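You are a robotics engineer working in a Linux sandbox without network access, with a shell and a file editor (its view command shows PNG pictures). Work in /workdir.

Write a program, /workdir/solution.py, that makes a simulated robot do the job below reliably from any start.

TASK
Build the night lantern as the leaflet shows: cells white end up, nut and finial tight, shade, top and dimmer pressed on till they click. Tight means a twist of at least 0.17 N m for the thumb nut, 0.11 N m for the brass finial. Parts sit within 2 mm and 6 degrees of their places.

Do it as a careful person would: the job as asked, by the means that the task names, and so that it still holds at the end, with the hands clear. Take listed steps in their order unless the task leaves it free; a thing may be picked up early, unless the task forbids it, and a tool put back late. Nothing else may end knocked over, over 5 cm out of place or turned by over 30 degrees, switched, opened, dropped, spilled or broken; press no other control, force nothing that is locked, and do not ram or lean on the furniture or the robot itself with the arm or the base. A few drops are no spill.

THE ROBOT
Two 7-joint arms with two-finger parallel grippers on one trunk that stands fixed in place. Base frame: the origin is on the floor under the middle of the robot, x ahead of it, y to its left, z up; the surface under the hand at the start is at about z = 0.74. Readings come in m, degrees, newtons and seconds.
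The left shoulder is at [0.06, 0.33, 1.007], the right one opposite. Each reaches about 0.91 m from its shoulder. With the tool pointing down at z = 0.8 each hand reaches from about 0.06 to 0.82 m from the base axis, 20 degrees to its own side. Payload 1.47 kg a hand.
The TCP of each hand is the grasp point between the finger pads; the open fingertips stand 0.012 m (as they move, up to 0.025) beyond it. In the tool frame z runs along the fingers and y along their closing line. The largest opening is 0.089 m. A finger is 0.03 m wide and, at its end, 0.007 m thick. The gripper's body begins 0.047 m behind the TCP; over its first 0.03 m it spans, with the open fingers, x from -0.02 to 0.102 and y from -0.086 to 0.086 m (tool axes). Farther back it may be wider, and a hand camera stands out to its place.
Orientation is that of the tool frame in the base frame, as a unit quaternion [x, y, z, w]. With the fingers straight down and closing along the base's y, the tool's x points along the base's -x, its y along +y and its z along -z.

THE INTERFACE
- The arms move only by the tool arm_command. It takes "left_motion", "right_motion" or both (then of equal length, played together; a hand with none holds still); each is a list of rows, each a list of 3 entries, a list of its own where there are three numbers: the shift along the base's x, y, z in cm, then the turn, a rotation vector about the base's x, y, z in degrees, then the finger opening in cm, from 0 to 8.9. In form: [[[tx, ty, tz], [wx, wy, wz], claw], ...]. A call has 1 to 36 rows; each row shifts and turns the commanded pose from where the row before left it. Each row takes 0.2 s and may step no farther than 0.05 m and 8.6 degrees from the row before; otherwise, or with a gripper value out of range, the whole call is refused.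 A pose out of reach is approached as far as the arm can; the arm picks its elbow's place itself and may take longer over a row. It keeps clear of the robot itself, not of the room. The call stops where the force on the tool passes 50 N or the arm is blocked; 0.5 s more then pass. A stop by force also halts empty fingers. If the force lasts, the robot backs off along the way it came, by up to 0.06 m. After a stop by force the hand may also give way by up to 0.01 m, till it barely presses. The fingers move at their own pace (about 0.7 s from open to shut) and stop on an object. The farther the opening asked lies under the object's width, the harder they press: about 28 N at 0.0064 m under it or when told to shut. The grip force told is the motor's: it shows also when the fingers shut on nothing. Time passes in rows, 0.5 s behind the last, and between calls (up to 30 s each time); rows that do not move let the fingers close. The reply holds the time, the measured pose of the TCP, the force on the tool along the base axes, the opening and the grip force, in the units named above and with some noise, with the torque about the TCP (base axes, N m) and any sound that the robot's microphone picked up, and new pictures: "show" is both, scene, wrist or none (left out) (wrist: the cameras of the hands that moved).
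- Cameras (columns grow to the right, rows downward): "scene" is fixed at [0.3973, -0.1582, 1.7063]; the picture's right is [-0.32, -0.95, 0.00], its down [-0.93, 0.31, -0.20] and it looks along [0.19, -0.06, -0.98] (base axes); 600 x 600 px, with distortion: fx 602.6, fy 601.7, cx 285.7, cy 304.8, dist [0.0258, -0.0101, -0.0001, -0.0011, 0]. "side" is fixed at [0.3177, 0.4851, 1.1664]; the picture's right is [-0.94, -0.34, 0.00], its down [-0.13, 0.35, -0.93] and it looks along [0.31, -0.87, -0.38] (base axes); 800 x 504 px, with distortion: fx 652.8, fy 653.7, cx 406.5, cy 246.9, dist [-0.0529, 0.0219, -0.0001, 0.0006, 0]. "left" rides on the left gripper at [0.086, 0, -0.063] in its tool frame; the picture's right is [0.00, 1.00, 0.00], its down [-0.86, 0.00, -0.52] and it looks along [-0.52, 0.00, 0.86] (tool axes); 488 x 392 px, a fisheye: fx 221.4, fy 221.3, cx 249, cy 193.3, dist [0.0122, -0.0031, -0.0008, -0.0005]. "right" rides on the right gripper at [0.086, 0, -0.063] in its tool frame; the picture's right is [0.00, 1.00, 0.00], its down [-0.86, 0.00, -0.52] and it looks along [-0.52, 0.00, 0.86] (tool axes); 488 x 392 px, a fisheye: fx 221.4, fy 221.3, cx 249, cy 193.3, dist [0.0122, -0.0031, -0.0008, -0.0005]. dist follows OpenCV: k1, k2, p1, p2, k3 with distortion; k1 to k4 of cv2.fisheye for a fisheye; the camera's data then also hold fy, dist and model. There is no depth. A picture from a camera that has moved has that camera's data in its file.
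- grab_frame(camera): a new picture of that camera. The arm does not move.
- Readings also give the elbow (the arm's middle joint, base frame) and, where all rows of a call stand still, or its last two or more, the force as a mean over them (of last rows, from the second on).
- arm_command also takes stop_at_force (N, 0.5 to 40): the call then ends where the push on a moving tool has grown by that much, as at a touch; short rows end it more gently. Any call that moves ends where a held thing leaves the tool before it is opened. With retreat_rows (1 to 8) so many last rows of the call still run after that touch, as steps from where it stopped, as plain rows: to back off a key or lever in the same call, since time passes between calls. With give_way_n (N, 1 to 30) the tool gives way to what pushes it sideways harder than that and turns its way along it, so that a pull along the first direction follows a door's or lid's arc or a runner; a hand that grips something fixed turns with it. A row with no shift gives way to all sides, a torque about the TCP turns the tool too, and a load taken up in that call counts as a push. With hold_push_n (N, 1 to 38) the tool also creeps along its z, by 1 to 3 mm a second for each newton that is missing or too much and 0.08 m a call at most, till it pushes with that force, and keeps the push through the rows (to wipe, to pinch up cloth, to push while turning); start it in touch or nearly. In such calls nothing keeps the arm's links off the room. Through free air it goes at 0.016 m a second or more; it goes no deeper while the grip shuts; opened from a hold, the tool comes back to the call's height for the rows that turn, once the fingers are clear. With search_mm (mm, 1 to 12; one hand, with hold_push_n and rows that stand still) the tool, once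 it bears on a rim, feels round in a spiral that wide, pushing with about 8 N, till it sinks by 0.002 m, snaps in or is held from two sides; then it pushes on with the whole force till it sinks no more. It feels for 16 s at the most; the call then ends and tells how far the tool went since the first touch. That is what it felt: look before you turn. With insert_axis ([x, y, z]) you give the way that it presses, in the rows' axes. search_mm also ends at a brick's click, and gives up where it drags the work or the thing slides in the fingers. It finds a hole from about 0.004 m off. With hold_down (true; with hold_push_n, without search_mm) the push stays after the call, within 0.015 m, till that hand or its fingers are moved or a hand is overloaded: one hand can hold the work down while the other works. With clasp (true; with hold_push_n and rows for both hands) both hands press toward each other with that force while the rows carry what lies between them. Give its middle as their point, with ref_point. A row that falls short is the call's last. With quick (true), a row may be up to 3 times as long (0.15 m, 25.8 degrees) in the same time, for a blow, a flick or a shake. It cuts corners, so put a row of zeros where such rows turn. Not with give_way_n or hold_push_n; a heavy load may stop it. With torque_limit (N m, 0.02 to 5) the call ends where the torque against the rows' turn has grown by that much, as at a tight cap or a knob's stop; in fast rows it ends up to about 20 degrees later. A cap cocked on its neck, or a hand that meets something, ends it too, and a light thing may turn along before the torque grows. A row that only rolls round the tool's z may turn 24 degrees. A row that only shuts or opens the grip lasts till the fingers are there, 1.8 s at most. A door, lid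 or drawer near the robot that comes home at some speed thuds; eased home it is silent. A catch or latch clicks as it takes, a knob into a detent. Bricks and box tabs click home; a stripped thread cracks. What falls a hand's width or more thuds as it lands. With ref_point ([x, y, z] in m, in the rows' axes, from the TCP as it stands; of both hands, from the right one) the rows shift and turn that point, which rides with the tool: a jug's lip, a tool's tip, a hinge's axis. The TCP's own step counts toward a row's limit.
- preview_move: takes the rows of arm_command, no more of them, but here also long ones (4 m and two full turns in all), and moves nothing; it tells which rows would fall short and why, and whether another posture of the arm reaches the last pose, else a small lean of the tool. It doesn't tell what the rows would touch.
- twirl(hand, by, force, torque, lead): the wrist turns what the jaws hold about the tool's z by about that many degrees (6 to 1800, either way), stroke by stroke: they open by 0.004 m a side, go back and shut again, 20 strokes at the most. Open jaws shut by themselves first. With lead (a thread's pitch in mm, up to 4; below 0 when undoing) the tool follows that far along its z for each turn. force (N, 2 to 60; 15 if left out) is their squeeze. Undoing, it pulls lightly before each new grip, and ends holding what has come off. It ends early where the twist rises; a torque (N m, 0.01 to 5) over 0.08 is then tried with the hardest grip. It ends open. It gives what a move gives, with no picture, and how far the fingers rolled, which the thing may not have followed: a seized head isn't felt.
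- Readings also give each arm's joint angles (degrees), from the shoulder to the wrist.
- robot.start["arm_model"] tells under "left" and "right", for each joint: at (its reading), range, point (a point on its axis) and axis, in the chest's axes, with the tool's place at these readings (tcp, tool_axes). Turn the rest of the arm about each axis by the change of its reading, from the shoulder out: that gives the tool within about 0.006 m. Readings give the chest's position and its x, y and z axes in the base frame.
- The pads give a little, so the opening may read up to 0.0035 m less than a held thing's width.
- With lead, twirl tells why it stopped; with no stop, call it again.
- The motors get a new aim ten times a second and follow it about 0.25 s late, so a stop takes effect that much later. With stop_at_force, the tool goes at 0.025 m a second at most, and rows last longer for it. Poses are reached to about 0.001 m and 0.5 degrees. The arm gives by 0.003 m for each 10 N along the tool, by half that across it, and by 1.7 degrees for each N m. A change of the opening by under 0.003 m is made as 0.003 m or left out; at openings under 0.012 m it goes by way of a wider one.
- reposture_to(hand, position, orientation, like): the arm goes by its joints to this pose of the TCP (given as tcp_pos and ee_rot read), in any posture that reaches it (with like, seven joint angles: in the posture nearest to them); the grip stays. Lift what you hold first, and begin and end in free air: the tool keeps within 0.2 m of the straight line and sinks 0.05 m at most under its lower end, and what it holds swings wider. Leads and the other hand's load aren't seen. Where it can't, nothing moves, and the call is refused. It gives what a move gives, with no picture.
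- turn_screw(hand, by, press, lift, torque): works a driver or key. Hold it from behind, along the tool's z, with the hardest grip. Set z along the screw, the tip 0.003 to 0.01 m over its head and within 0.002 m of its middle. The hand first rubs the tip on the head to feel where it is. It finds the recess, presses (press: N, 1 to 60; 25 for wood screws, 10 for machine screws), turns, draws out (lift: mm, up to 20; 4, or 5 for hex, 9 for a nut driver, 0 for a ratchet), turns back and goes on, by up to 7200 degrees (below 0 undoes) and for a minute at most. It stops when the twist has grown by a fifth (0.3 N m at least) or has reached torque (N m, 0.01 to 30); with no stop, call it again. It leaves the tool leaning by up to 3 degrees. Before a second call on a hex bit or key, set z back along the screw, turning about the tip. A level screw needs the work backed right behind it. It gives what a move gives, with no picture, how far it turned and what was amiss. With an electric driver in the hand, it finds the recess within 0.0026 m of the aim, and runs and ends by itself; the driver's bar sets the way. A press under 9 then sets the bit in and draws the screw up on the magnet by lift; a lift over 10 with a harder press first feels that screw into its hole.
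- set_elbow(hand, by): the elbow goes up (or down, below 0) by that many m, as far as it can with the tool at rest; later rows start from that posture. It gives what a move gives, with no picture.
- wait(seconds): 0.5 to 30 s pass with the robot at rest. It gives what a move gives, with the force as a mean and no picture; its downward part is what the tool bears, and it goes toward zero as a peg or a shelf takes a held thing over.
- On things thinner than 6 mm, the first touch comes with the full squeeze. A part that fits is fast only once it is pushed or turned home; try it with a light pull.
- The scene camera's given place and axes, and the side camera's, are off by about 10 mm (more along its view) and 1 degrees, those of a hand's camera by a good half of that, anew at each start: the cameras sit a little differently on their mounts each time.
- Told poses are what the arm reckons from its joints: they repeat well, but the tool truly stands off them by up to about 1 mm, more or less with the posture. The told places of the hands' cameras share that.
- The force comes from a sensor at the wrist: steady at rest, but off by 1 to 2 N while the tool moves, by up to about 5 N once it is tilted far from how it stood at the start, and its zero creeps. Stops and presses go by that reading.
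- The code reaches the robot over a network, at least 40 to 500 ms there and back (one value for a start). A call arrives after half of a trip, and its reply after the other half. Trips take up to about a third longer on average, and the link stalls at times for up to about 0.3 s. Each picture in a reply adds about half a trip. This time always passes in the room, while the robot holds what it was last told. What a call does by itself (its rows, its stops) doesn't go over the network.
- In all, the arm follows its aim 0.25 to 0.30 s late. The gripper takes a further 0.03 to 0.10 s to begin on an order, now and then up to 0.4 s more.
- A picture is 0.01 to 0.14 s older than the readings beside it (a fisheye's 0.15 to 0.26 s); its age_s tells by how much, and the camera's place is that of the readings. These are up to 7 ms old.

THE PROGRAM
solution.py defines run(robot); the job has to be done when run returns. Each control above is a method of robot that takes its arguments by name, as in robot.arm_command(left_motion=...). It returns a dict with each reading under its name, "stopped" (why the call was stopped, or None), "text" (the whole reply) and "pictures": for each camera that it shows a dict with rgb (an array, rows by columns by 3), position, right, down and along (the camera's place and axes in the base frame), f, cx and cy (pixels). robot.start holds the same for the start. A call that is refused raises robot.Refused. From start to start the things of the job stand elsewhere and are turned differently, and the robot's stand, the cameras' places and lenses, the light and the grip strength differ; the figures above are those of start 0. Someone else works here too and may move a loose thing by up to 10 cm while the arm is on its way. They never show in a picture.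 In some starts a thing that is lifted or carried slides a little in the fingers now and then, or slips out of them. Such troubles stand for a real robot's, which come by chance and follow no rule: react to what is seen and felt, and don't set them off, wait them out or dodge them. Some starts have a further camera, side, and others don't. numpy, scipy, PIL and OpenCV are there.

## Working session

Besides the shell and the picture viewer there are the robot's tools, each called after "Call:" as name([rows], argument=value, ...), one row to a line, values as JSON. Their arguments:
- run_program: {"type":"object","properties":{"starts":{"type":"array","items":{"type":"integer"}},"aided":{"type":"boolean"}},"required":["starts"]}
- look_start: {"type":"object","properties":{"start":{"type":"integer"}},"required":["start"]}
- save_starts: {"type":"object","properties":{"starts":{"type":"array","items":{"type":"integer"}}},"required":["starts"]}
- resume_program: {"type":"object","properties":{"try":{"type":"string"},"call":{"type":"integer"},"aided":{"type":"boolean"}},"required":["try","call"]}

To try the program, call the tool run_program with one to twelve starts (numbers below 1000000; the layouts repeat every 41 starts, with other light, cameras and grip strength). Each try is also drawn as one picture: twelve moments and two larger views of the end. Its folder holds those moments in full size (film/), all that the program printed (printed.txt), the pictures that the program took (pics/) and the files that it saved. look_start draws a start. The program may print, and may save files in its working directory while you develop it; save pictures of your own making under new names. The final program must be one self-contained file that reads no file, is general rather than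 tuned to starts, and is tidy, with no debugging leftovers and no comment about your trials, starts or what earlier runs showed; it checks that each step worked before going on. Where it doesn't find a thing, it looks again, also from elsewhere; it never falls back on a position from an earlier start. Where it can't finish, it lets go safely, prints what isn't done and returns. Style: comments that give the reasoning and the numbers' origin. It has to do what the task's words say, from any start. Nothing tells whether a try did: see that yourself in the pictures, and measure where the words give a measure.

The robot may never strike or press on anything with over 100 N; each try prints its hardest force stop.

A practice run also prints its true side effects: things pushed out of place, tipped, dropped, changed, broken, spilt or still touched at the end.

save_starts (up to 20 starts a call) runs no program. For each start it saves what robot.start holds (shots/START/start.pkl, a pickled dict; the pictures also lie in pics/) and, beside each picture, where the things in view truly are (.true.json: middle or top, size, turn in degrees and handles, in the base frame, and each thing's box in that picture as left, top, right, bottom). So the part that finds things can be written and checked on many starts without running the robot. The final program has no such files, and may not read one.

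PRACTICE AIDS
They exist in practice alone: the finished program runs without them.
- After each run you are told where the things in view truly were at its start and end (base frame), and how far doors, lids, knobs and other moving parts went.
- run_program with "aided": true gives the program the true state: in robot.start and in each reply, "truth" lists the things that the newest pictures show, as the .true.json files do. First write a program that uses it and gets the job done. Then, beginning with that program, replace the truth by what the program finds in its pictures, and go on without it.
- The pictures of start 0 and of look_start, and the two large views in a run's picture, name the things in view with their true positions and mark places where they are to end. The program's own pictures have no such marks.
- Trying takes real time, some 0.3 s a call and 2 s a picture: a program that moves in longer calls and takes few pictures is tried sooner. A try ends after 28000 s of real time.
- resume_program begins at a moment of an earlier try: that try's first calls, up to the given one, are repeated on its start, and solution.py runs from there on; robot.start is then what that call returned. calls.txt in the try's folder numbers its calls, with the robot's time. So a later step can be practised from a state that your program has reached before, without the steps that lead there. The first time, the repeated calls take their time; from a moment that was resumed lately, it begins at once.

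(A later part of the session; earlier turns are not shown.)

```bash
cd /workdir; cat src/l_build.py
```

```text
# Where to try when a part lands on a rim, in the tool's x and y (mm). The parts have 0.55 to
# 1 mm of play; the fingers centre them along y, so x comes first.
PECKS = [(0, 0), (0.8, 0), (-0.8, 0), (0, 0.8), (0, -0.8), (1.3, 0.7), (-1.3, -0.7), (1.3, -0.7), (-1.3, 0.7)]
TIGHT = {"nut": 0.17, "finial": 0.11}  # N m, as the task gives them
PITCH, TURNS = 1 * MM, 6  # of both threads
LOOSE = ("lower", "let fall")  # parts that only lie in their places
PATIENCE = 10  # troubles in a row with one part before the job is given up


class Builder:
    """Puts the lantern together with the right hand."""

    def __init__(self, robot):
        self.room = Room()
        self.arm, self.left = Arm(robot, "right", self.room), Arm(robot, "left", self.room)
        self.arm.other, self.left.other = self.left, self.arm
        self.scout = Scout(self.arm, [arm.view_in(robot.start) for arm in (self.arm, self.left)])
        self.handler = Handler(self.arm, self.scout)
        self.done = 0  # steps of the leaflet
        self.offered = False  # whether the next part has been brought over its place

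    @property
    def to_do(self):
        return [name for name, _ in STEPS[self.done:]]

    def missing(self, name):
        """Whether fewer such parts are known to be on the table than are still needed."""
        return sum(t.name == name for t in self.scout.loose) < self.to_do.count(name)

    def build(self):
        scout, room = self.scout, self.room
        self.left.travel(np.array([0.33, 0.42, 1.08]), tool_axes(270))  # out of the right arm's way
        troubles, look_round = 0, True
        while self.to_do and troubles < PATIENCE:
            name, at = STEPS[self.done]
            self.arm.retries = troubles
            try:
                self.clear_hand()
                if look_round:
                    scout.survey(self.to_do, spread=(1.0, 1.0, 0.6, 1.25)[troubles % 4])
                    note("survey", len(scout.loose), len(self.to_do), self.arm.mount / MM)
                    look_round = False
                if len(scout.lantern) == 1 and not scout.easy(scout.foot.position):
                    self.handler.bring_closer(scout.foot)  # the hand could not work all round it there
                if not (self.offered and self.missing(name) and self.resume(name, at)):
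                    self.mount(name, at)
                self.done, self.offered, troubles = self.done + 1, False, 0
                room.tallest = SHAPES["shade"].height + 3 * MM  # the foot is no longer a loose thing
            except Trouble as trouble:
                print(f"{name}: {trouble}")
                troubles += 1
                look_round = look_round or isinstance(trouble, Astray) or troubles % 3 == 0
                if isinstance(trouble, Dropped):
                    scout.fallen.add(name)
                if self.offered:  # the part may be left on the lantern, as high as its rim
                    room.things = [t for t in room.things if t in scout.lantern or gap(t, scout.foot) > -0.01]
                    room.unsure = [Thing(name, scout.foot.placed(at * MM + UP * FITS[name].entry))]

    def clear_hand(self):
        """Get the hand empty and up to the height for travel, whatever it was doing."""
        arm = self.arm
        if arm.load is not None and arm.load.name != "foot" and gap(arm.carried(), self.scout.foot) < 0 and self.holds():
            self.room.things.remove(self.handler.let_go())  # pulling harder would lift the lantern
        if arm.load is None and arm.asked == 0:
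            arm.grip(arm.opening + RELEASE)
        arm.rise()
        if arm.load is not None:
            self.handler.set_down(arm.position)

    def withdraw(self):
        """Leave the hand empty and well clear of everything."""
        arm = self.arm
        with suppress(Trouble):
            self.clear_hand()
        with suppress(Trouble):
            if arm.load is not None:  # no good place was found for it: put it down where it is
                arm.rows(-UP * (self.height + 0.01), step=5 * MM, stop_at_force=3)
                self.handler.let_go()
                arm.rise()
        with suppress(Trouble):
            arm.travel(np.array([0.38, self.room.wall + 0.25, 1.05]), tool_axes(arm.side))

    def stances(self, name, at):
        """The (side, offset) pairs with which the fingers keep clear of what is on the lantern."""
        arm, foot = self.arm, self.scout.foot
        if name == "collar":  # the fingers end beside the dimmer, not on it
            pin = bearing(foot.rotation @ PIN)
            return [(side, 0.0) for side in arm.sides() if abs(wrap(side - pin, 180)) < 45]
        if FITS[name].finish == "screw":  # the last joint, which ends near 170 degrees, is wound back for a long turn
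            wrists = {side: joints[6] for side in arm.sides() for joints in islice(arm.postures(foot.position + UP * 0.15, tool_axes(side)), 1)}
            return [(side, 0.0) for side in sorted(wrists, key=lambda side: abs(wrists[side] + 110 - 35 * (arm.retries % 3)))]
        if not at.any():
            return [(side, 0.0) for side in arm.sides()]
        # Cells and dimmer are held near the fingers' inner edge, away from the other cells and the barrel.
        outward = bearing(foot.rotation @ at)
        offset, leeway = (7 * MM, (0, 8, -8)) if name == "cell" else (5 * MM, (0, 15, -15, 30, -30))
        return [(outward + flip + degrees, offset if flip else -offset) for flip in (0, 180) for degrees in leeway]

    def plan_stance(self, part, at, offset=None):
        """How the hand stands to hold the part at its place: side, offset, the place above and the joints there."""
        stances = [s for s in self.stances(part.name, at) if offset in (None, s[1])]
        poses = [Handler.grasp(part, side, offset=shift) for side, shift in stances]
        i, top, joints = self.arm.way_down(poses, FITS[part.name].width + FINGER_ROOM, self.scout.lantern + [part])
        return *stances[i], top, joints

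    def seated(self, name, at):
        """The part where it belongs. What guides it may itself stand a little off the foot's axis."""
        fit, scout = FITS[name], self.scout
        guide = next(t for t in scout.lantern if t.name == fit.onto)
        return Thing(name, np.r_[guide.placed(at * MM)[:2], TABLE_Z + fit.seat])

    def sight_lantern(self, name, at, side):
        scout, fit = self.scout, FITS[name]
        view = scout.sight(scout.foot, side, scout.foot.placed(at * MM + UP * fit.entry))
        guide = next(t for t in scout.lantern if t.name == fit.onto)
        if guide is not scout.foot:
            seen = guide.copy()
            contrast = refine(seen, [view], ON_TABLE, [t for t in scout.occluders if t is not guide])
            note("guide", (seen.position - guide.position)[:2] / MM, (seen.position - scout.foot.position)[:2] / MM, contrast)
            if contrast > SEEN:
                guide.position = seen.position
        return view

    def mount(self, name, at):
        """Fetch a part and put it on."""
        arm = self.arm
        note("MOUNT", name)
        part = self.find(name)
        self.offered, self.room.unsure = False, []
        _, offset, _, _ = self.plan_stance(self.seated(name, at), at)
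        self.fetch(part, offset)
        side, _, _, _ = self.plan_stance(self.seated(name, at), at, offset)
        self.sight_lantern(name, at, side)
        seat = self.seated(name, at)
        side, _, top, joints = self.plan_stance(seat, at, offset)
        self.offered = True
        arm.travel(top, tool_axes(side), joints)
        self.enter(seat)
        self.finish(seat)

    def resume(self, name, at):
        """After a trouble the part may be on the lantern already; then finish it from there."""
        arm, scout, fit = self.arm, self.scout, FITS[name]
        side = self.stances(name, at)[0][0]
        views = [self.sight_lantern(name, at, side)]
        seat = self.seated(name, at)
        top = seat.position + UP * (fit.entry - fit.seat + seat.shape.height)
        views += [scout.view_from(top + heading(s) * 0.08 + UP * 0.12, [s]) for s in (side, side + 110)]
        part = seat.copy()
        snap(part, views, np.arange(-2 * MM, fit.entry - fit.seat + 4 * MM, MM)[:, None] * np.eye(6)[2], scout.lantern)
        snap(part, views, slides(4 * MM), scout.lantern)
        contrast, share = refine(part, views, np.eye(6)[:5], scout.lantern), coat_share(part, views, scout.lantern)
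        note("on lantern", name, (part.position - seat.position) / MM, part.tilt, contrast, share)
        self.room.unsure = []
        # The part scores 0.12 and more, those below it up to 0.11; it is ever likelier here while the table does not show it.
        if contrast * share ** 0.5 < max(0.08, 0.17 - 0.02 * arm.retries):
            return False
        if fit.finish in LOOSE and np.linalg.norm(part.position - seat.position) < 2.5 * MM:
            scout.lantern.append(seat)
            self.room.things.append(seat)
            return True
        self.room.things.append(part)
        side, offset, top, joints = self.plan_stance(part, at)
        arm.spread(fit.width + FINGER_ROOM)
        arm.travel(top, tool_axes(side), joints)
        self.handler.take(part, Handler.grasp(part, side, offset=offset)[0])
        if not self.is_in(seat):
            raise Trouble("it lies on the rim")
        self.finish(seat)
        return True

    def finish(self, seat):
        """Take a part that has entered home, and let go of it."""
        arm, finish = self.arm, FITS[seat.name].finish
        {"lower": self.lower, "let fall": self.lower, "press": self.press, "screw": self.screw}[finish](seat)
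        part = self.handler.let_go()
        part.position, part.rotation = seat.position, seat.rotation
        arm.rise()
        if finish in LOOSE:  # the others have clicked or got tight
            self.inspect(part)
        elif arm.clicks < self.clicks_due(seat):
            raise Trouble("a snap fit has sprung")
        self.scout.lantern.append(part)

    def find(self, name):
        scout = self.scout
        if self.missing(name):
            return scout.hunt(name, scout.search.hints(name))
        return min((t for t in scout.loose if t.name == name), key=lambda t: np.linalg.norm(t.position - self.arm.model.shoulder))

    def fetch(self, part, offset):
        """Take a part with the hand upright, standing it up or bringing it closer first where need be."""
        handler = self.handler
        for _ in range(4):  # from upside down it takes two turns, and it may topple again
            if part.tilt > 5:
                part = handler.stand_up(part)
                continue
            try:
                handler.plan_grasp(part, (0,), offset)
            except NoWay:
                part = handler.bring_closer(part)
            else:
                return handler.pick(part, offset=offset)
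        raise Trouble("it cannot be taken upright")

    @property
    def height(self):
        """The load's underside above the table."""
        return self.arm.carried().position[2] - TABLE_Z

    def bring(self, point, **options):
        """Move the load's underside to a point."""
        return self.arm.move(point - self.arm.aim_axes @ self.arm.load.position, **options)

    def enter(self, seat):
        """Get the load past the rim that it has to clear."""
        arm, fit = self.arm, FITS[seat.name]
        if not (self.handler.check_load() and fit.lowest < arm.load.position[2] - tip_reach(fit.width) < fit.highest):
            raise Trouble("it has slid in the fingers")
        entry, axes = seat.position + UP * (fit.entry - fit.seat), arm.aim_axes
        for x, y in PECKS:
            place = entry + axes @ [x * MM, y * MM, 0]
            if self.bring(place + UP * 0.005, stop_at_force=3)["stopped"]:
                raise Trouble("it met something on the way down")
            if self.bring(place - UP * 0.005, step=1 * MM, stop_at_force=2.5)["stopped"]:
                if seat.name == "dimmer" and not self.is_in(seat):
                    arm.rows(still=6, hold_push_n=8, search_mm=3)  # this push would tip a wider or taller part in the fingers
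                else:
                    arm.rows(still=3, hold_push_n=3)  # a chamfer may still draw it in
            note("peck", x, y, (arm.carried().position - entry) / MM, arm.force)
            if self.is_in(seat):
                return
            arm.go(arm.aim + UP * (fit.entry + 0.007 - self.height), axes)
        if seat.name == "dimmer" and seat.name in self.scout.fallen:  # it looks the same upside down, so that is what it is
            arm.load.move(np.r_[0, 0, 0, np.pi, 0, 0])
        raise Trouble("it does not go in")

    def is_in(self, seat):
        """Whether the load has sunk past its rim or, if it has a thread, whether that holds."""
        fit = FITS[seat.name]
        if fit.finish != "screw":
            return self.height < fit.entry - 0.002
        self.stroke(seat, 165, hold_push_n=4, torque_limit=0.1)  # a thread that has only just caught comes off at a pull
        return self.holds()

    def holds(self):
        """Whether the load resists a pull of 3.5 N; the foot weighs 8.6 N."""
        arm, before = self.arm, self.height
        for _ in range(20):  # the arm springs by 0.7 mm for each newton, and it may be pushing still
            arm.rows(UP * 1.5 * MM, still=2)
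            if self.height > before + 2 * MM or arm.force[2] < -3.5:
                break
        note("pull", (self.height - before) / MM, self.height / MM, arm.force)
        return self.height < before + 2 * MM

    def lower(self, seat):
        arm, fit = self.arm, FITS[seat.name]
        # Over the collar's seat the palm would meet the post, so the collar falls the last 5 mm.
        end = fit.seat + 0.005 if fit.finish == "let fall" else fit.seat
        arm.rows(UP * (end - self.height - (0.003 if fit.finish == "lower" else 0)), step=3 * MM, stop_at_force=4)
        note("lowered", self.height / MM - end / MM, arm.force)
        if self.height > end + 0.006:  # less may be a slide in the fingers; the look afterwards tells
            raise Trouble("it stopped short of its seat")

    def clicks_due(self, seat):
        return sum(FITS[t.name].finish == "press" for t in self.scout.lantern + [seat])

    def press(self, seat):
        """Push ever harder until every snap fit up to this part has clicked, also one that has sprung again."""
        arm, due = self.arm, self.clicks_due(seat)
        for force in (12, 18, 24, 30):
            if arm.clicks < due:
                arm.rows(still=6, hold_push_n=force)
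                note("press", force, self.height / MM - FITS[seat.name].seat / MM, arm.force, arm.clicks)
        if arm.clicks < due and not self.holds():  # two clicks may have sounded as one
            raise Trouble("it did not click")
        arm.clicks = due

    def screw(self, seat):
        """Run it down in long strokes, then tighten it slowly."""
        left, turned = min(self.height - FITS[seat.name].seat, TURNS * PITCH), 0.0
        while True:
            self.regrip(seat, max(0, left - PITCH * turned / 360))
            reply, degrees = self.stroke(seat, 315, hold_push_n=4, torque_limit=0.1)
            turned += degrees
            note("stroke", degrees, turned, self.height / MM, reply["right_moment"], reply["stopped"])
            if reply["stopped"]:
                break
            if turned > 1.5 * TURNS * 360:
                raise Trouble("it turns without getting tight")
        # Half as much again as is asked, or less where the fingers slip before that.
        if not any(self.tighten(seat, margin * TIGHT[seat.name]) for margin in (1.5, 1.4, 1.25)):
            raise Trouble("it does not get tight")

    def tighten(self, seat, twist):
        """Turn by 3 degrees at a time, each worth 0.04 N m once it bears; returns whether the wrist then felt the twist.

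        The foot's own weight keeps it from turning along. A harder push would slide the fingers down onto the part below."""
        arm = self.arm
        zero = self.regrip(seat, 0)
        for _ in range(int(min(90, arm.roll_room(1, arm.load_width, self.scout.lantern)) / 3)):
            self.press(seat)
            arm.rows(swing=arm.aim_axes[:, 2] * np.radians(3), still=1, hold_push_n=2)
            note("twist", arm.twist - zero, arm.opening / MM, self.height / MM, arm.force)
            if arm.twist - zero > twist:
                return True
        return False

    def stroke(self, seat, most, **options):
        """Turn the load clockwise. The jolt of a thread catching can spring the shade, which would then turn along."""
        arm = self.arm
        self.press(seat)
        room = arm.roll_room(1, arm.load_width, self.scout.lantern)
        if not room:
            raise NoWay("the wrist has no room to turn")
        reply, degrees = arm.roll(min(most, room), **options)
        self.press(seat)
        return reply, degrees

    def regrip(self, seat, height):
        """Let go, turn the hand back and take hold again; steps of 45 degrees land on the nut's flats.

        The thread has drawn the hand toward its axis, so the hand stays over the place where it let go.
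        Returns the twist that the wrist reads with the fingers free."""
        arm, part = self.arm, self.handler.let_go()
        part.position[2], part.rotation = seat.position[2] + height, seat.rotation
        arm.go(*Handler.grasp(part, arm.side))
        back = arm.roll_room(-1, arm.asked, self.scout.lantern + [part]) // 45 * 45
        if back:
            arm.roll(-back)
            arm.go(*Handler.grasp(part, arm.side))
        zero = arm.twist
        self.handler.close_on(part)
        return zero

    def inspect(self, part):
        """Look whether a part that has been let go lies in its place."""
        rise, contrast = shift_along(part, self.arm.look(), UP, [t for t in self.room.things if t is not part])
        if contrast < SEEN or rise > 3 * MM:
            raise Trouble("it does not lie in its place")


def run(robot):
    builder = Builder(robot)
    try:
        builder.build()
    except Trouble as trouble:
        print(trouble)
    finally:
        builder.withdraw()
    print(f"Not done: {', '.join(builder.to_do)}." if builder.to_do else "The lantern is built.")
```

```bash
cd /workdir; cat src/k_handle.py src/j_survey.py
```

```text
FINGER_ROOM = 0.012  # the fingers open this much wider than the part that they go round
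RELEASE = 0.008  # and this much to let go of it


class Handler:
    """Picks parts up, watches them in the fingers and sets them down."""

    def __init__(self, arm, scout):
        self.arm, self.scout, self.room = arm, scout, arm.room

    @staticmethod
    def grasp(thing, side, lean=0.0, offset=0.0):
        """The tool's pose that has the part's axis 4 mm behind the fingertips and `offset` along the tool's x."""
        fit, axes = FITS[thing.name], tool_axes(side, lean)
        point, (sine, cosine) = thing.placed(UP * (fit.tips + 0.004)), np.abs(axes[2, [0, 2]])
        room = point[2] - TABLE_Z - 0.002 - 0.004 * cosine  # the fingers stay 2 mm off the table
        if lean:  # they take a low part near their low corner
            offset = -np.sign(lean) * np.clip(0.015 - room / sine, 0, 0.011)
        lift = max(0, (0.015 - abs(offset)) * sine - room)
        return point + UP * lift - axes @ [offset, 0, tip_reach(fit.width) - 0.004], axes

    @staticmethod
    def opening_for(thing):
        return FINGER_ROOM + (2 * thing.shape.radius if thing.tilt > 5 else FITS[thing.name].width)

    def has_room(self, thing):
        """Whether the upright hand would fit round a standing part."""
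        skin, poses = hand_skin(self.opening_for(thing)), (self.grasp(thing, side) for side in range(0, 360, 30))
        return any(self.room.headroom(skin @ axes.T + position, 0.012) >= 0 for position, axes in poses)

    def plan_grasp(self, thing, leans, offset):
        for lean in leans:
            sides = self.arm.sides()
            if 5 < thing.tilt < 175:  # across its axis, and so that leaning the other way raises it
                sides = [bearing(thing.axis) + 180 * (lean > 0)]
            poses = [self.grasp(thing, side, lean, offset) for side in sides]
            try:
                i, top, joints = self.arm.way_down(poses, self.opening_for(thing), [thing], self.room.tallest + CARRY_MARGIN + 2 * MM)
                return sides[i], lean, top, joints
            except NoWay:
                continue
        raise NoWay(f"the hand cannot get at the {thing.name}")

    def pick(self, thing, leans=(0,), offset=0.0):
        arm = self.arm
        side, lean, _, _ = self.plan_grasp(thing, leans, offset)
        arm.spread(self.opening_for(thing))
        self.scout.sight(thing, side)
        side, lean, top, joints = self.plan_grasp(thing, leans, offset)
        position, axes = self.grasp(thing, side, lean, offset)
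        arm.travel(top, axes, joints)
        self.take(thing, position)
        arm.rise()

    def take(self, thing, position):
        """Sink to a position with the fingers round the thing, and close them."""
        arm = self.arm
        if arm.move(position, stop_at_force=4)["stopped"]:
            if arm.force[1] > 2:  # a push from the wall's side
                self.room.nearer += 4 * MM
            raise Astray(f"the fingers met something at the {thing.name}")
        self.close_on(thing)

    def close_on(self, thing):
        arm = self.arm
        arm.grip(0)
        note("grip", thing.name, round(arm.side), round(angle_between(arm.axes[:, 2], -UP) / 5) * 5, arm.opening / MM)
        if not FITS[thing.name].width - 4 * MM < arm.opening < 2 * thing.shape.radius + 2 * MM:  # the pads give by up to 3.5 mm
            raise Astray(f"the fingers did not close on the {thing.name}")
        # They have pushed it to their middle.
        thing.position = thing.position - arm.axes[:, 1] * ((thing.position - arm.position) @ arm.axes[:, 1])
        self.room.things = [t for t in self.room.things if t is not thing]
        arm.take_as_load(thing)

    def check_load(self):
        """Look whether the load is held as it should be, and take a slide along the fingers into its pose."""
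        arm, view = self.arm, self.arm.look()
        slide, contrast = shift_along(arm.carried(), view, arm.axes[:, 2], self.room.things)
        if abs(slide) > 1.5 * MM:  # the fit's own scatter
            arm.load.position[2] += slide
        return contrast > 0.07  # the black dimmer gives 0.12 and more, a part that is held askew 0.03

    def let_go(self):
        """Open the fingers and return the part where it was held."""
        arm = self.arm
        if arm.force[2] > 2:  # or the hand would spring down
            arm.rows(still=5, hold_push_n=1)
        thing, arm.load = arm.carried(), None
        arm.grip(arm.load_width + RELEASE)
        arm.aim, arm.aim_axes = arm.position, arm.axes
        self.room.things.append(thing)
        return thing

    def set_down(self, near):
        """Put the load on a bare spot in easy reach, as upright as the hand can lean."""
        arm, scout = self.arm, self.scout
        radius, axis = arm.load.shape.radius, arm.load.axis
        upright = np.degrees(np.arctan2(axis[0], -axis[2]))  # the lean at which it would stand
        leans = [lean for lean in np.linspace(upright, 0, 1 + int(abs(upright) / 8)) if -41 < lean < 66]
        spots = (spot for spot in scout.free_spots(radius, near) if self.has_room(Thing(arm.load.name, spot)))
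        for lean, spot in product(leans, islice(spots, 10)):
            try:
                (_, axes), _, _ = self.plan_set_down(spot, lean)
                if scout.is_bare(spot, radius + 0.01, bearing(axes[:, 0])):
                    seen = self.check_load()
                    (position, axes), top, joints = self.plan_set_down(spot, lean)
                    arm.travel(top, axes, joints)
                    break
            except NoWay:
                continue
        else:
            raise NoWay(f"no place to set the {arm.load.name} down")
        if not arm.move(position + UP * 0.004, stop_at_force=3)["stopped"]:
            arm.move(position - UP * 0.016, step=1.5 * MM, stop_at_force=3)
        thing = self.let_go()
        fall = thing.position[2] - TABLE_Z
        note("set down", thing.name, lean, thing.tilt, fall / MM)
        settled = thing.name == "foot" or seen and thing.name not in scout.fallen and thing.tilt < 5 and fall < 5 * MM
        if settled:
            thing.position[2], thing.rotation = TABLE_Z, about_z(bearing(thing.rotation[:, 0]))
        if thing.name == "foot":
            scout.lantern = [thing]
        arm.rise()
        if thing.name == "foot":
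            scout.measure_foot()
        if settled:
            return thing
        self.room.things.remove(thing)
        return scout.hunt(thing.name, [np.r_[thing.middle[:2], TABLE_Z]], thing.axis)

    def plan_set_down(self, spot, lean):
        """The pose in which the load, or a leaning finger first, is about to touch the table, and the way to it."""
        arm, axes = self.arm, tool_axes(0, lean)
        lowest = (arm.skin(arm.load_width) @ axes[2]).min()
        if (arm.load.placed(arm.load.shape.skin) @ axes[2]).min() - lowest > 0.018:
            raise NoWay("it would fall too far")
        poses = []
        for side in arm.sides():
            axes = tool_axes(side, lean)
            poses.append((np.r_[(spot - axes @ arm.load.middle)[:2], TABLE_Z + MM - lowest], axes))
        i, top, joints = arm.way_down(poses, arm.load_width + RELEASE)
        return poses[i], top, joints

    def bring_closer(self, thing):
        """Move a part that the upright hand cannot take or work on, leaning the hand as little as will do."""
        self.pick(thing, leans=(0, 15, -15, 25, -25, 35, -35, 50))
        return self.set_down(thing.position)

    def stand_up(self, thing):
        """Take a fallen part with the hand leaning one way, and put it down leaning the other."""
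        self.pick(thing, leans=(-35, 60, -25, 50, -15, 35, 0, 15))
        return self.set_down(thing.position)


CAMERA = np.array([0.086, 0.0, -0.063])  # the hand camera in the tool frame, as told
PLAIN_FOOT = Shape(SHAPES["foot"].solids[0])  # without pin and sockets, while its turn is unknown
SEEN = 0.15  # edge contrast of a part that is there: a good fit gives 0.25 to 0.55, bare mat about 0


class Scout:
    """Takes the right hand's camera round the table and keeps the room's map up to date."""

    def __init__(self, arm, first_views):
        self.arm, self.room = arm, arm.room
        self.first_views = first_views
        self.lantern = []  # the foot and what has been put on it
        self.search = None  # the last tour's colour maps
        self.measured = None  # where the foot stood when its turn was last measured
        self.fallen = set()  # the names of parts that have slipped out of the fingers
        self.room.chart(first_views, doubt=0.015)

    @property
    def foot(self):
        return self.lantern[0]

    @property
    def loose(self):
        return [t for t in self.room.things if t not in self.lantern]

    @property
    def occluders(self):
        return self.room.things + ([self.arm.carried()] if self.arm.load else [])

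    def view_from(self, eye, sides, lean=0.0):
        """A picture from `eye` or, where the arm has no room there, from higher up and nearer to the middle."""
        arm = self.arm
        for retreat in np.arange(0, 0.2, 0.015):
            for side in sides:
                axes = tool_axes(side, lean)
                position = eye + retreat * (unit((self.room.middle - eye) * [1, 1, 0]) + UP * 0.6) - axes @ CAMERA
                top = arm.above(position, axes, max(arm.asked, arm.opening))
                joints = arm.posture(top, axes) if top[2] - position[2] < self.room.tallest else None
                if joints is not None:
                    try:
                        arm.travel(top, axes, joints)
                        return arm.look()
                    except NoWay:
                        continue
        raise NoWay(f"the camera cannot get near {eye.round(2)}")

    def overhead(self, point, side):
        """A picture from straight above: there an error in height does not shift what is seen."""
        return self.view_from(point + UP * 0.115, side + np.array([0, 45, -45, 90, -90, 180]))

    def tour(self, spread):
        """Pictures from all round the kit, looking inward: each spot shows in three or more."""
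        middle, views = self.room.middle, []
        self.arm.spread(OPEN)  # shut fingers would hide the middle of each picture
        for side in sorted((180, 225, 270, 315, 0, 45, 90, 118), key=lambda s: (s - 147) % 360, reverse=0 < self.arm.side < 147):
            way = heading(side) / np.abs(heading(side)).max() ** 0.5
            try:
                views.append(self.view_from(middle + way * [0.15, 0.21, 0] * spread + UP * 0.25, [side], lean=15))
            except NoWay:
                continue
            if not self.lantern:  # the first map grows as the hand goes
                self.room.chart(self.first_views + views, doubt=0.015)
        return views

    def survey(self, names, spread=1.0):
        """Find the lantern and the named loose parts."""
        room, views, first = self.room, self.tour(spread), self.measured is None
        search = Search(room, views)
        marks = [thing for name in ("foot", "barrel", "filter") for thing, _ in search.peaks(name, 1)]
        if not marks or marks[0].name != "foot":
            raise Astray("the foot is not to be seen")
        foot = marks[0]
        foot.shape = PLAIN_FOOT
        if first:
            for slack in (0.02, 0.008, 0):  # the camera's told place is off by up to 15 mm
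                calibrate(views, marks, slack)
        snap(foot, views, slides(8 * MM))
        refine(foot, views)
        self.lantern = self.lantern or [Thing("foot", foot.position)]
        self.shift_lantern(foot.position, self.foot.rotation)
        room.chart(views)
        self.search = Search(room, views)
        # From afar, a part that has fallen upside down would pass for a standing one.
        parts = [p for p in self.search.parts(names, self.lantern) if p.name not in self.fallen
                 or any(t.name == p.name and t.tilt < 5 and np.linalg.norm(t.position - p.position) < 5 * MM for t in self.loose)]
        room.explain(self.lantern + parts)
        if room.foreign is None and len(parts) == len(names):
            room.foreign = room.heights(6 * MM, without=room.things + room.unsure) > 0
        if first or np.linalg.norm(foot.position - self.measured) > 3 * MM:
            self.measure_foot(views, fit_camera=first)

    def examine(self, name, spot, axis):
        """Look at a spot from three sides; returns the merit of the part's best fit there, and that fit.

        The hand stays back from the spot, on the robot's side, or its shadow would fall on it."""
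        away = bearing(spot - self.arm.model.shoulder)
        self.arm.spread(OPEN)
        views = [self.view_from(spot - heading(side) * 0.06 + UP * 0.17, side + np.array([0, 25, -25]), lean=25)
                 for side in sorted(away + np.array([-100, 0, 100]), key=self.arm.wrist_turn)]
        merit, part = best_rest(name, spot, views, self.room.things, axis)
        note("examine", name, part.middle / MM, part.tilt, bearing(part.axis), merit)
        return merit, part

    def hunt(self, name, spots, axis=np.zeros(3)):
        """Find a part that the tour did not show standing, or that was let go with its axis at a slant."""
        fits = []
        for spot in spots:
            try:
                fits.append(self.examine(name, spot, axis))
            except NoWay:
                continue
            if fits[-1][0] > 0.2:  # the part scores 0.16 to 0.4, other things up to 0.11
                break
        merit, part = max(fits, key=lambda fit: fit[0], default=(0, None))
        if merit < max(0.09, 0.14 - 0.01 * self.arm.retries):
            raise Astray(f"the {name} is not to be seen")
        self.room.explain(self.room.things + [part])
        return part

    def shift_lantern(self, position, rotation):
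        """Take the foot to be at this pose, with all that is on it."""
        was = self.foot.copy()
        for part in self.lantern:
            part.position = position + rotation @ was.local(part.position)
            part.rotation = rotation @ was.rotation.T @ part.rotation

    def measure_foot(self, views=(), fit_camera=False):
        """Find how the foot is turned. Looks from three sides also pin down the camera's mount."""
        foot = Thing("foot", self.foot.position, shape=PLAIN_FOOT)
        above = foot.position + UP * max(t.position[2] + t.shape.height - TABLE_Z - 0.04 for t in self.lantern)
        close = [self.overhead(above, side) for side in sorted((210, 330, 90), key=self.arm.wrist_turn)]
        views, on_axis = list(views) + close, [t for t in self.lantern[1:] if t.name not in ("cell", "dimmer")]
        snap(foot, views, slides(3 * MM), self.lantern[1:])
        refine(foot, views, ON_TABLE, self.lantern[1:])
        contrasts = [outline.contrast(disc_of(3)).max() for outline in outlines_of(foot, close, self.lantern[1:])]
        note("foot seen", contrasts)
        if min(contrasts, default=0) < SEEN:
            raise Astray("the foot is not where it was")
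        # The sockets tell the turn but for a third of a circle, and the pin tells which third.
        marks = [("pin", PIN * MM + UP * 0.016)] + [("socket", at * MM + UP * 0.0352) for at in SOCKETS]
        marks += [(t.name, self.foot.local(t.position)) for t in self.lantern[1:] if t not in on_axis]

        def match(degrees):
            turned = (Thing(name, foot.position + about_z(degrees) @ at) for name, at in marks)
            return sum(outline.contrast(disc_of(1.5)).max() / (3 if mark.name in ("socket", "cell") else 1)
                       for mark in turned for outline in outlines_of(mark, close, on_axis))
        foot = Thing("foot", foot.position, about_z(max(range(0, 360, 2), key=match)))
        for _ in range(3 * fit_camera):
            calibrate(views, [foot] + self.loose)
        refine(foot, views, ON_TABLE_TURNING, self.lantern[1:])
        note("foot", foot.position / MM, bearing(foot.rotation[:, 0]))
        self.shift_lantern(foot.position, foot.rotation)
        self.measured = foot.position

    def sight(self, thing, side, point=None):
        """Measure a thing's place anew from above it; returns the picture."""
        point = np.r_[thing.middle[:2], thing.placed(thing.shape.skin)[:, 2].max()] if point is None else point
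        for other_side in (side, side + 100):  # from one side the hand's shadow may drown it
            view, trial = self.overhead(point, other_side), thing.copy()
            others = [t for t in self.occluders if t is not thing]
            snap(trial, [view], slides(5 * MM), others)
            contrast = refine(trial, [view], ON_TABLE_TURNING, others)
            note("sight", thing.name, (trial.position - thing.position)[:2] / MM, contrast)
            if contrast > SEEN:
                if thing is self.foot:
                    self.shift_lantern(trial.position, trial.rotation)
                thing.position, thing.rotation = trial.position, trial.rotation
                return view
        raise Astray(f"the {thing.name} is not where it was")

    def easy(self, places):
        """Where the upright hand can work turned any way, at any height of the lantern (from the arm's model)."""
        reach = np.linalg.norm((places - self.arm.model.shoulder)[..., :2], axis=-1)
        return (reach > 0.32) & (reach < 0.645) & (places[..., 1] > self.room.wall + 0.135)

    def free_spots(self, radius, near):
        """Bare places in easy reach for a thing of this radius: the nearest ones with a finger's room round them."""
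        room = self.room
        bare = cv2.distanceTransform(np.uint8(room.heights(0) == 0), cv2.DIST_L2, 5) * room.CELL - radius
        grid = room.grid()
        usable = self.easy(grid) & (bare > 0.01) & (grid[..., 0] > room.front + radius + 0.03)
        spots, costs = grid[usable], (np.linalg.norm(grid - near, axis=-1) + 10 * np.maximum(0, 0.03 - bare))[usable]
        while len(spots):
            best = spots[np.argmin(costs)]
            yield best
            apart = np.linalg.norm(spots - best, axis=1) > 0.03
            spots, costs = spots[apart], costs[apart]

    def is_bare(self, spot, radius, side):
        """Look whether nothing has been put on a spot."""
        view = self.overhead(spot + UP * 0.04, side)
        points = spot + disc_of(radius / (2 * MM)) * 2 * MM @ np.eye(3)[:2]
        for shift in np.vstack([np.zeros(3), np.eye(3), -np.eye(3)]) * 0.015:  # the load may have slid by that much
            points = points[view.shows(points + shift, self.occluders)]
        coloured = (view.sample(view.tints, view.pixels(points)).max(1) > 0.6).sum() if len(points) else 0
        note("bare", len(points), coloured)
        return coloured < 15  # a cell's end covers 40 of these points
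```

```bash
cd /workdir; cat src/g_room.py src/c_shape.py; cat dev/build.py dev/x8.py dev/devtail.py dev/logger.py
```

```text
class Room:
    """What the arms must keep clear of: the wall, and a height map of the table."""
    CELL = 2 * MM
    X = np.arange(0.2, 1.1, CELL)  # covers what either hand can reach
    Y = np.arange(-0.75, 0.5, CELL)

    def __init__(self):
        self.wall = self.front = None  # y of the wall on the right, x of the mat's near edge
        self.clutter = np.zeros((len(self.X), len(self.Y)), np.float32)  # all that is no lantern part
        self.mat = self.clutter > 0  # where the bare mat has been seen
        self.foreign = None  # where things lie that are known to belong to others
        self.things = []
        # A loose thing may have been moved unseen, so the hand travels as if the tallest stood everywhere.
        self.tallest = SHAPES["foot"].height
        self.unsure = []  # what may be there and has not been looked at yet
        self.nearer = 0.0  # by how much the wall was felt to be nearer than it looks
        self.maps = {}  # the height maps last asked for

    @property
    def middle(self):
        """The middle of the clear part of the mat, between the wall, the leaflet and the other kit."""
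        return np.array([self.front + 0.355, self.wall + 0.34, TABLE_Z])

    def grid(self, z=TABLE_Z):
        return np.stack(np.broadcast_arrays(self.X[:, None], self.Y, z), -1)

    def cells(self, points):
        return (np.clip(np.round((points[..., 0] - self.X[0]) / self.CELL), 0, len(self.X) - 1).astype(int),
                np.clip(np.round((points[..., 1] - self.Y[0]) / self.CELL), 0, len(self.Y) - 1).astype(int))

    def chart(self, views, doubt=0.0):
        """Map the wall and the clutter: what no view has shown as mat is taken to be in the way.

        `doubt` is the error of a camera that has not been fitted yet; what it shows is not kept."""
        mat, grid = self.mat.copy(), self.grid()
        for view in views:
            steep = unit(view.eye - grid)[..., 2] > 0.5  # flatter rays magnify the camera's error
            mat |= (view.sample(view.mat, view.pixels(grid)) > 0.5) & steep
        mat = cv2.morphologyEx(np.uint8(mat), cv2.MORPH_OPEN, np.ones((3, 3), np.uint8))
        _, labels, stats, _ = cv2.connectedComponentsWithStats(mat)
        mat = labels == 1 + np.argmax(stats[1:, cv2.CC_STAT_AREA])
        if not doubt:
            self.mat = mat
        # Things hide bits of the mat's edges, so an edge is where the outermost quarter of it lies.
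        right = np.percentile(self.Y[mat.argmax(1)][mat.any(1)], 25)
        self.front = np.percentile(self.X[mat.argmax(0)][mat.any(0)], 25)
        self.wall = right - 0.013 + doubt + self.nearer  # a wooden rim lies between mat and wall
        self.block(~mat & (self.X[:, None] > self.front + 0.01) & (self.Y > right + 0.006))

    def block(self, blocked):
        """Give the clutter its heights, which are not measured.

        The leaflets lean back at 54 degrees up to 0.27 m; the other kit's small things are under 0.07 m."""
        depth = self.X[:, None] - np.maximum.accumulate(np.where(blocked, 0, self.X[:, None]))
        self.clutter = np.float32(np.clip(1.5 * depth, 0.07, 0.28) * blocked)
        self.maps = {}

    def likely(self, radius):
        """How likely each spot is to hold a lantern part of this radius (0 to 1).

        It would have mostly bare mat round it, as a leaflet's edge has not. The clear part of
        the mat reaches 0.34 m from its middle; beyond that the other kit begins."""
        span = np.arange(-radius - 0.03, radius + 0.03, self.CELL)
        ring = np.abs(np.hypot(span[:, None], span) - radius - 0.018) < 0.01
        apart = cv2.filter2D(np.float32(self.clutter == 0), -1, np.float32(ring / ring.sum())) > 0.6
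        apart &= (self.Y > self.wall - 0.02) & (self.X[:, None] > self.front)
        if self.foreign is not None:
            apart &= ~self.foreign
        return apart * np.exp(-(np.linalg.norm(self.grid() - self.middle, axis=-1) / 0.42) ** 8)

    def explain(self, things):
        """Take known things, and the bits of mat that they hide, out of the clutter."""
        self.things = things
        blocked = np.uint8(self.clutter > 0)
        for thing in things:
            blocked[np.linalg.norm((self.grid() - thing.middle)[..., :2], axis=-1) < thing.bound + 0.01] = 0
        self.block(cv2.morphologyEx(blocked, cv2.MORPH_OPEN, np.ones((3, 3), np.uint8)) > 0)

    def stamped(self, things):
        """The height map with the things in it, drawn as piles of discs from the bottom up."""
        discs = []
        for thing in things:
            tilt, toward = np.radians(thing.tilt), bearing(thing.axis)
            for solid in (s for s in thing.shape.solids if not s.hollow):
                for a, b in zip(solid.points, solid.points[1:]):
                    for r, z in np.linspace(a, b, 2 + int(abs(b[1] - a[1]) / (4 * MM))):
                        x, y, z = thing.placed(solid.at + UP * z)
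                        discs.append((z + r * np.sin(tilt) - TABLE_Z, y - self.Y[0], x - self.X[0],
                                      max(r * abs(np.cos(tilt)), min(r, 3 * MM)), r, toward))
        heights = np.zeros_like(self.clutter)
        for height, *sizes, toward in sorted(discs):
            column, row, short, long = (int(size / self.CELL * 16) for size in sizes)
            cv2.ellipse(heights, (column, row), (short, long), 90 - toward, 0, 360, float(height), -1, shift=4)
        return np.maximum(heights, self.clutter)

    def heights(self, margin, without=()):
        """The height map with everything widened by the margin."""
        things, width = [t for t in self.things + self.unsure if t not in without], int(round(margin / self.CELL))
        key = width, *((t.shape, *t.position, *t.axis) for t in things)
        if key not in self.maps:
            disc = cv2.getStructuringElement(cv2.MORPH_ELLIPSE, (2 * width + 1,) * 2)
            heights = cv2.dilate(self.heights(0, without), disc) if width else self.stamped(things)
            self.maps = dict(list(self.maps.items())[-30:] + [(key, heights)])
        return self.maps[key]

    def headroom(self, points, margin, without=()):
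        """How far the lowest of the points stays above what lies under it."""
        return float((points[:, 2] - TABLE_Z - self.heights(margin, without)[self.cells(points)]).min())


class Solid:
    """A body of revolution about an upright axis through `at` (mm).

    `outline` is its half section as (radius, height) in mm, running outward along the
    bottom, up the outside and back over the top. A third entry 0 marks a corner that
    shows no edge. A hollow solid is a hole cut out of the others."""
    CELL = 0.25 * MM  # grid of the inside test

    def __init__(self, outline, at=(0, 0, 0), hollow=False):
        self.outline = outline
        self.points = np.array([p[:2] for p in outline], float) * MM
        self.rings = [q for p, q in zip(outline, self.points) if p[0] > 0 and len(p) == 2]
        self.at = np.array(at, float) * MM
        self.hollow = hollow
        columns, rows = (self.points.max(0) / self.CELL).astype(int) + 8
        mask = np.zeros((rows + 4, columns), np.uint8)
        corners = np.round((self.points / self.CELL + [0, 4]) * 16).astype(np.int32)
        cv2.fillPoly(mask, [corners], 1, shift=4)
        # Half a millimetre is shaved off, so that a ray that only grazes is not hidden.
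        shave = cv2.dilate if hollow else cv2.erode
        self.mask = shave(mask, np.ones((5, 5), np.uint8)) > 0

    def contains(self, points):
        r = np.hypot(points[..., 0] - self.at[0], points[..., 1] - self.at[1])
        column = np.minimum(r / self.CELL + 0.5, self.mask.shape[1] - 1).astype(int)
        row = np.clip((points[..., 2] - self.at[2]) / self.CELL + 4.5, 0, self.mask.shape[0] - 1).astype(int)
        return self.mask[row, column]

    def edges(self, eye, spacing):
        """Points and tangents of the rims and of the outline as seen from `eye`."""
        points, tangents = [], []
        for r, z in self.rings:
            a = np.linspace(0, 2 * np.pi, max(12, int(2 * np.pi * r / spacing)), endpoint=False)
            points.append(np.c_[r * np.cos(a), r * np.sin(a), np.full(len(a), z)])
            tangents.append(np.c_[-np.sin(a), np.cos(a), np.zeros(len(a))])
        eye = eye - self.at
        for (r0, z0), (r1, z1) in zip(self.points, self.points[1:]):
            if self.hollow or z1 - z0 < 3 * MM or r0 == 0:
                continue
            # The two lines of a cone along which the rays from the eye graze it.
            c = (r0 + (r1 - r0) / (z1 - z0) * (eye[2] - z0)) / (np.hypot(*eye[:2]) + 1e-9)
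            if abs(c) > 0.9:
                continue
            count = max(1, int((z1 - z0) / spacing))
            s = (np.arange(count)[:, None] + 0.5) / count
            for a in np.arctan2(eye[1], eye[0]) + np.array([1, -1]) * np.arccos(c):
                low = np.array([r0 * np.cos(a), r0 * np.sin(a), z0])
                high = np.array([r1 * np.cos(a), r1 * np.sin(a), z1])
                points.append(low + s * (high - low))
                tangents.append(np.tile(unit(high - low), (count, 1)))
        if not points:
            return np.zeros((0, 3)), np.zeros((0, 3))
        return np.vstack(points) + self.at, np.vstack(tangents)


class Shape:
    """A part's form: solids with a common origin in the middle of its underside."""

    def __init__(self, *solids):
        self.solids = solids
        self.radius = max(s.points[:, 0].max() + np.hypot(*s.at[:2]) for s in solids)
        self.height = max(s.points[:, 1].max() + s.at[2] for s in solids)
        self.skin = np.vstack([s.edges(UP, 4 * MM)[0] for s in solids])  # points round its rims

    @cached_property
    def faces(self):
        """Points all over its main body, off the edges."""
        outline = self.solids[0].points
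        rings = np.vstack([np.linspace(a, b, 3 + int(np.linalg.norm(b - a) / (5 * MM)))[1:-1]
                           for a, b in zip(outline, np.roll(outline, -1, axis=0)) if a[0] or b[0]])
        return np.array([heading(a) * r + UP * z for r, z in rings for a in range(0, 360, 15)])

    def contains(self, points):
        inside = np.zeros(points.shape[:-1], bool)
        for solid in self.solids:
            inside = inside & ~solid.contains(points) if solid.hollow else inside | solid.contains(points)
        return inside

    def edges(self, eye, spacing):
        found = [s.edges(eye, spacing) for s in self.solids]
        return np.vstack([f[0] for f in found]), np.vstack([f[1] for f in found])


class Thing:
    """A shape at a pose in the base frame."""

    def __init__(self, name, position, rotation=None, shape=None):
        self.name = name
        self.shape = shape or SHAPES[name]
        self.position = np.array(position, float)
        self.rotation = np.eye(3) if rotation is None else np.array(rotation, float)

    @property
    def axis(self):
        return self.rotation[:, 2]

    @property
    def middle(self):
        return self.position + self.axis * self.shape.height / 2

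    @property
    def bound(self):
        return np.hypot(self.shape.radius, self.shape.height / 2)

    @property
    def tilt(self):
        return angle_between(self.axis, UP)

    def copy(self):
        return Thing(self.name, self.position, self.rotation, self.shape)

    def local(self, points):
        return (points - self.position) @ self.rotation

    def placed(self, points):
        return points @ self.rotation.T + self.position

    def move(self, step):
        """Shift by step[:3] and turn about the middle by step[3:]."""
        middle = self.middle
        self.rotation = turn(step[3:]) @ self.rotation
        self.position = middle + step[:3] - self.axis * self.shape.height / 2

    def hides(self, points, eye):
        """Which of the points this thing hides from the eye."""
        ray = unit(eye - points)
        along = np.einsum("ij,ij->i", self.middle - points, ray)
        miss = np.linalg.norm(points + ray * along[:, None] - self.middle, axis=1)
        near = (miss < self.bound) & (along > -self.bound)
        hidden = np.zeros(len(points), bool)
        if near.any():
            steps = np.arange(-self.bound, self.bound, 1.2 * MM)  # the thinnest wall is 2.4 mm
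            t = np.clip(along[near, None] + steps, 0.6 * MM, np.linalg.norm(eye - points[near], axis=1)[:, None])
            walk = self.local(points[near])[:, None] + t[..., None] * (ray[near] @ self.rotation)[:, None]
            hidden[near] = self.shape.contains(walk).any(1)
        return hidden


def gap(a, b):
    """The room between two upright things, seen from above."""
    return float(np.hypot(*(a.middle - b.middle)[:2]) - a.shape.radius - b.shape.radius)


import sys,glob
files=sorted(glob.glob('/workdir/src/*.py'),key=lambda f:f.split('/')[-1].replace('c2','cz'))
upto=sys.argv[1]
files=[f for f in files if f.split('/')[-1][0]<=upto]
s=''.join(open(f).read() for f in files+sys.argv[2:])
open('/workdir/solution.py','w').write(s)
compile(s,'solution.py','exec'); print(len(s.splitlines()),'lines')

class Enough(BaseException): pass
STEPS[:] = [s for s in STEPS if s[0]=='nut']+[s for s in STEPS if s[0]!='nut']
def _tighten(self, seat, twist):
    arm=self.arm; zero=self.regrip(seat,0); w=arm.opening; T=[]
    for i in range(40):
        arm.rows(swing=arm.aim_axes[:, 2] * np.radians(3), still=1, hold_push_n=2)
        T.append(round(arm.twist-zero,2)); note('twist',arm.twist-zero,arm.opening/MM,self.height/MM)
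        if arm.opening>w+0.9*MM: break
    print(T); self.handler.let_go(); arm.rise(); raise Enough()
Builder.tighten=_tighten
_run0=run
def run(robot):
    try: Builder(robot).build()
    except Enough: pass

np.set_printoptions(precision=2,suppress=True,linewidth=200)
_R=[None]; _tags=[]
def note(*a):
    r=_R[0]
    if r is None: return
    f=lambda x: round(float(x),2) if isinstance(x,(float,np.floating)) else [f(y) for y in x] if isinstance(x,(list,tuple)) else x[:40] if isinstance(x,str) else x
    _tags.append((' '.join(str(x) for x in a[:2] if isinstance(x,str)),len(r.log)))
    with open('notes.txt','a') as o: print(len(r.log),round(r.last['time_s']),*[f(x) for x in a],file=o)
_print=print
def print(*a,**k):
    if not k: note('PRINT',*[str(x)[i:i+40] for x in a for i in range(0,len(str(x)),40)])
    _print(*a,**k)
_run=run if 'run' in globals() else job
def run(robot):
    robot=_R[0]=Logged(robot)
    try: _run(robot)
    except Exception: traceback.print_exc(); open('notes.txt','a').write(traceback.format_exc())
    robot.save(); pickle.dump(_tags,open('tags.pkl','wb'))


import pickle, traceback, time as _time
class Logged:
    """dev only: records calls and replies"""
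    def __init__(self, robot):
        self._robot, self.start, self.Refused, self.log = robot, robot.start, robot.Refused, []
        self.truth = robot.start.get('truth'); self.last = robot.start
    def __getattr__(self, name):
        def call(**kw):
            try: r = getattr(self._robot, name)(**kw)
            except self.Refused as e:
                self.log.append((name, kw, str(e))); raise
            self.log.append((name, kw, r))
            if r.get('truth'): self.truth = r['truth']
            if 'time_s' in r: self.last = r
            return r
        return call
    def save(self):
        pickle.dump((self.start, self.log), open('log.pkl', 'wb'))
```

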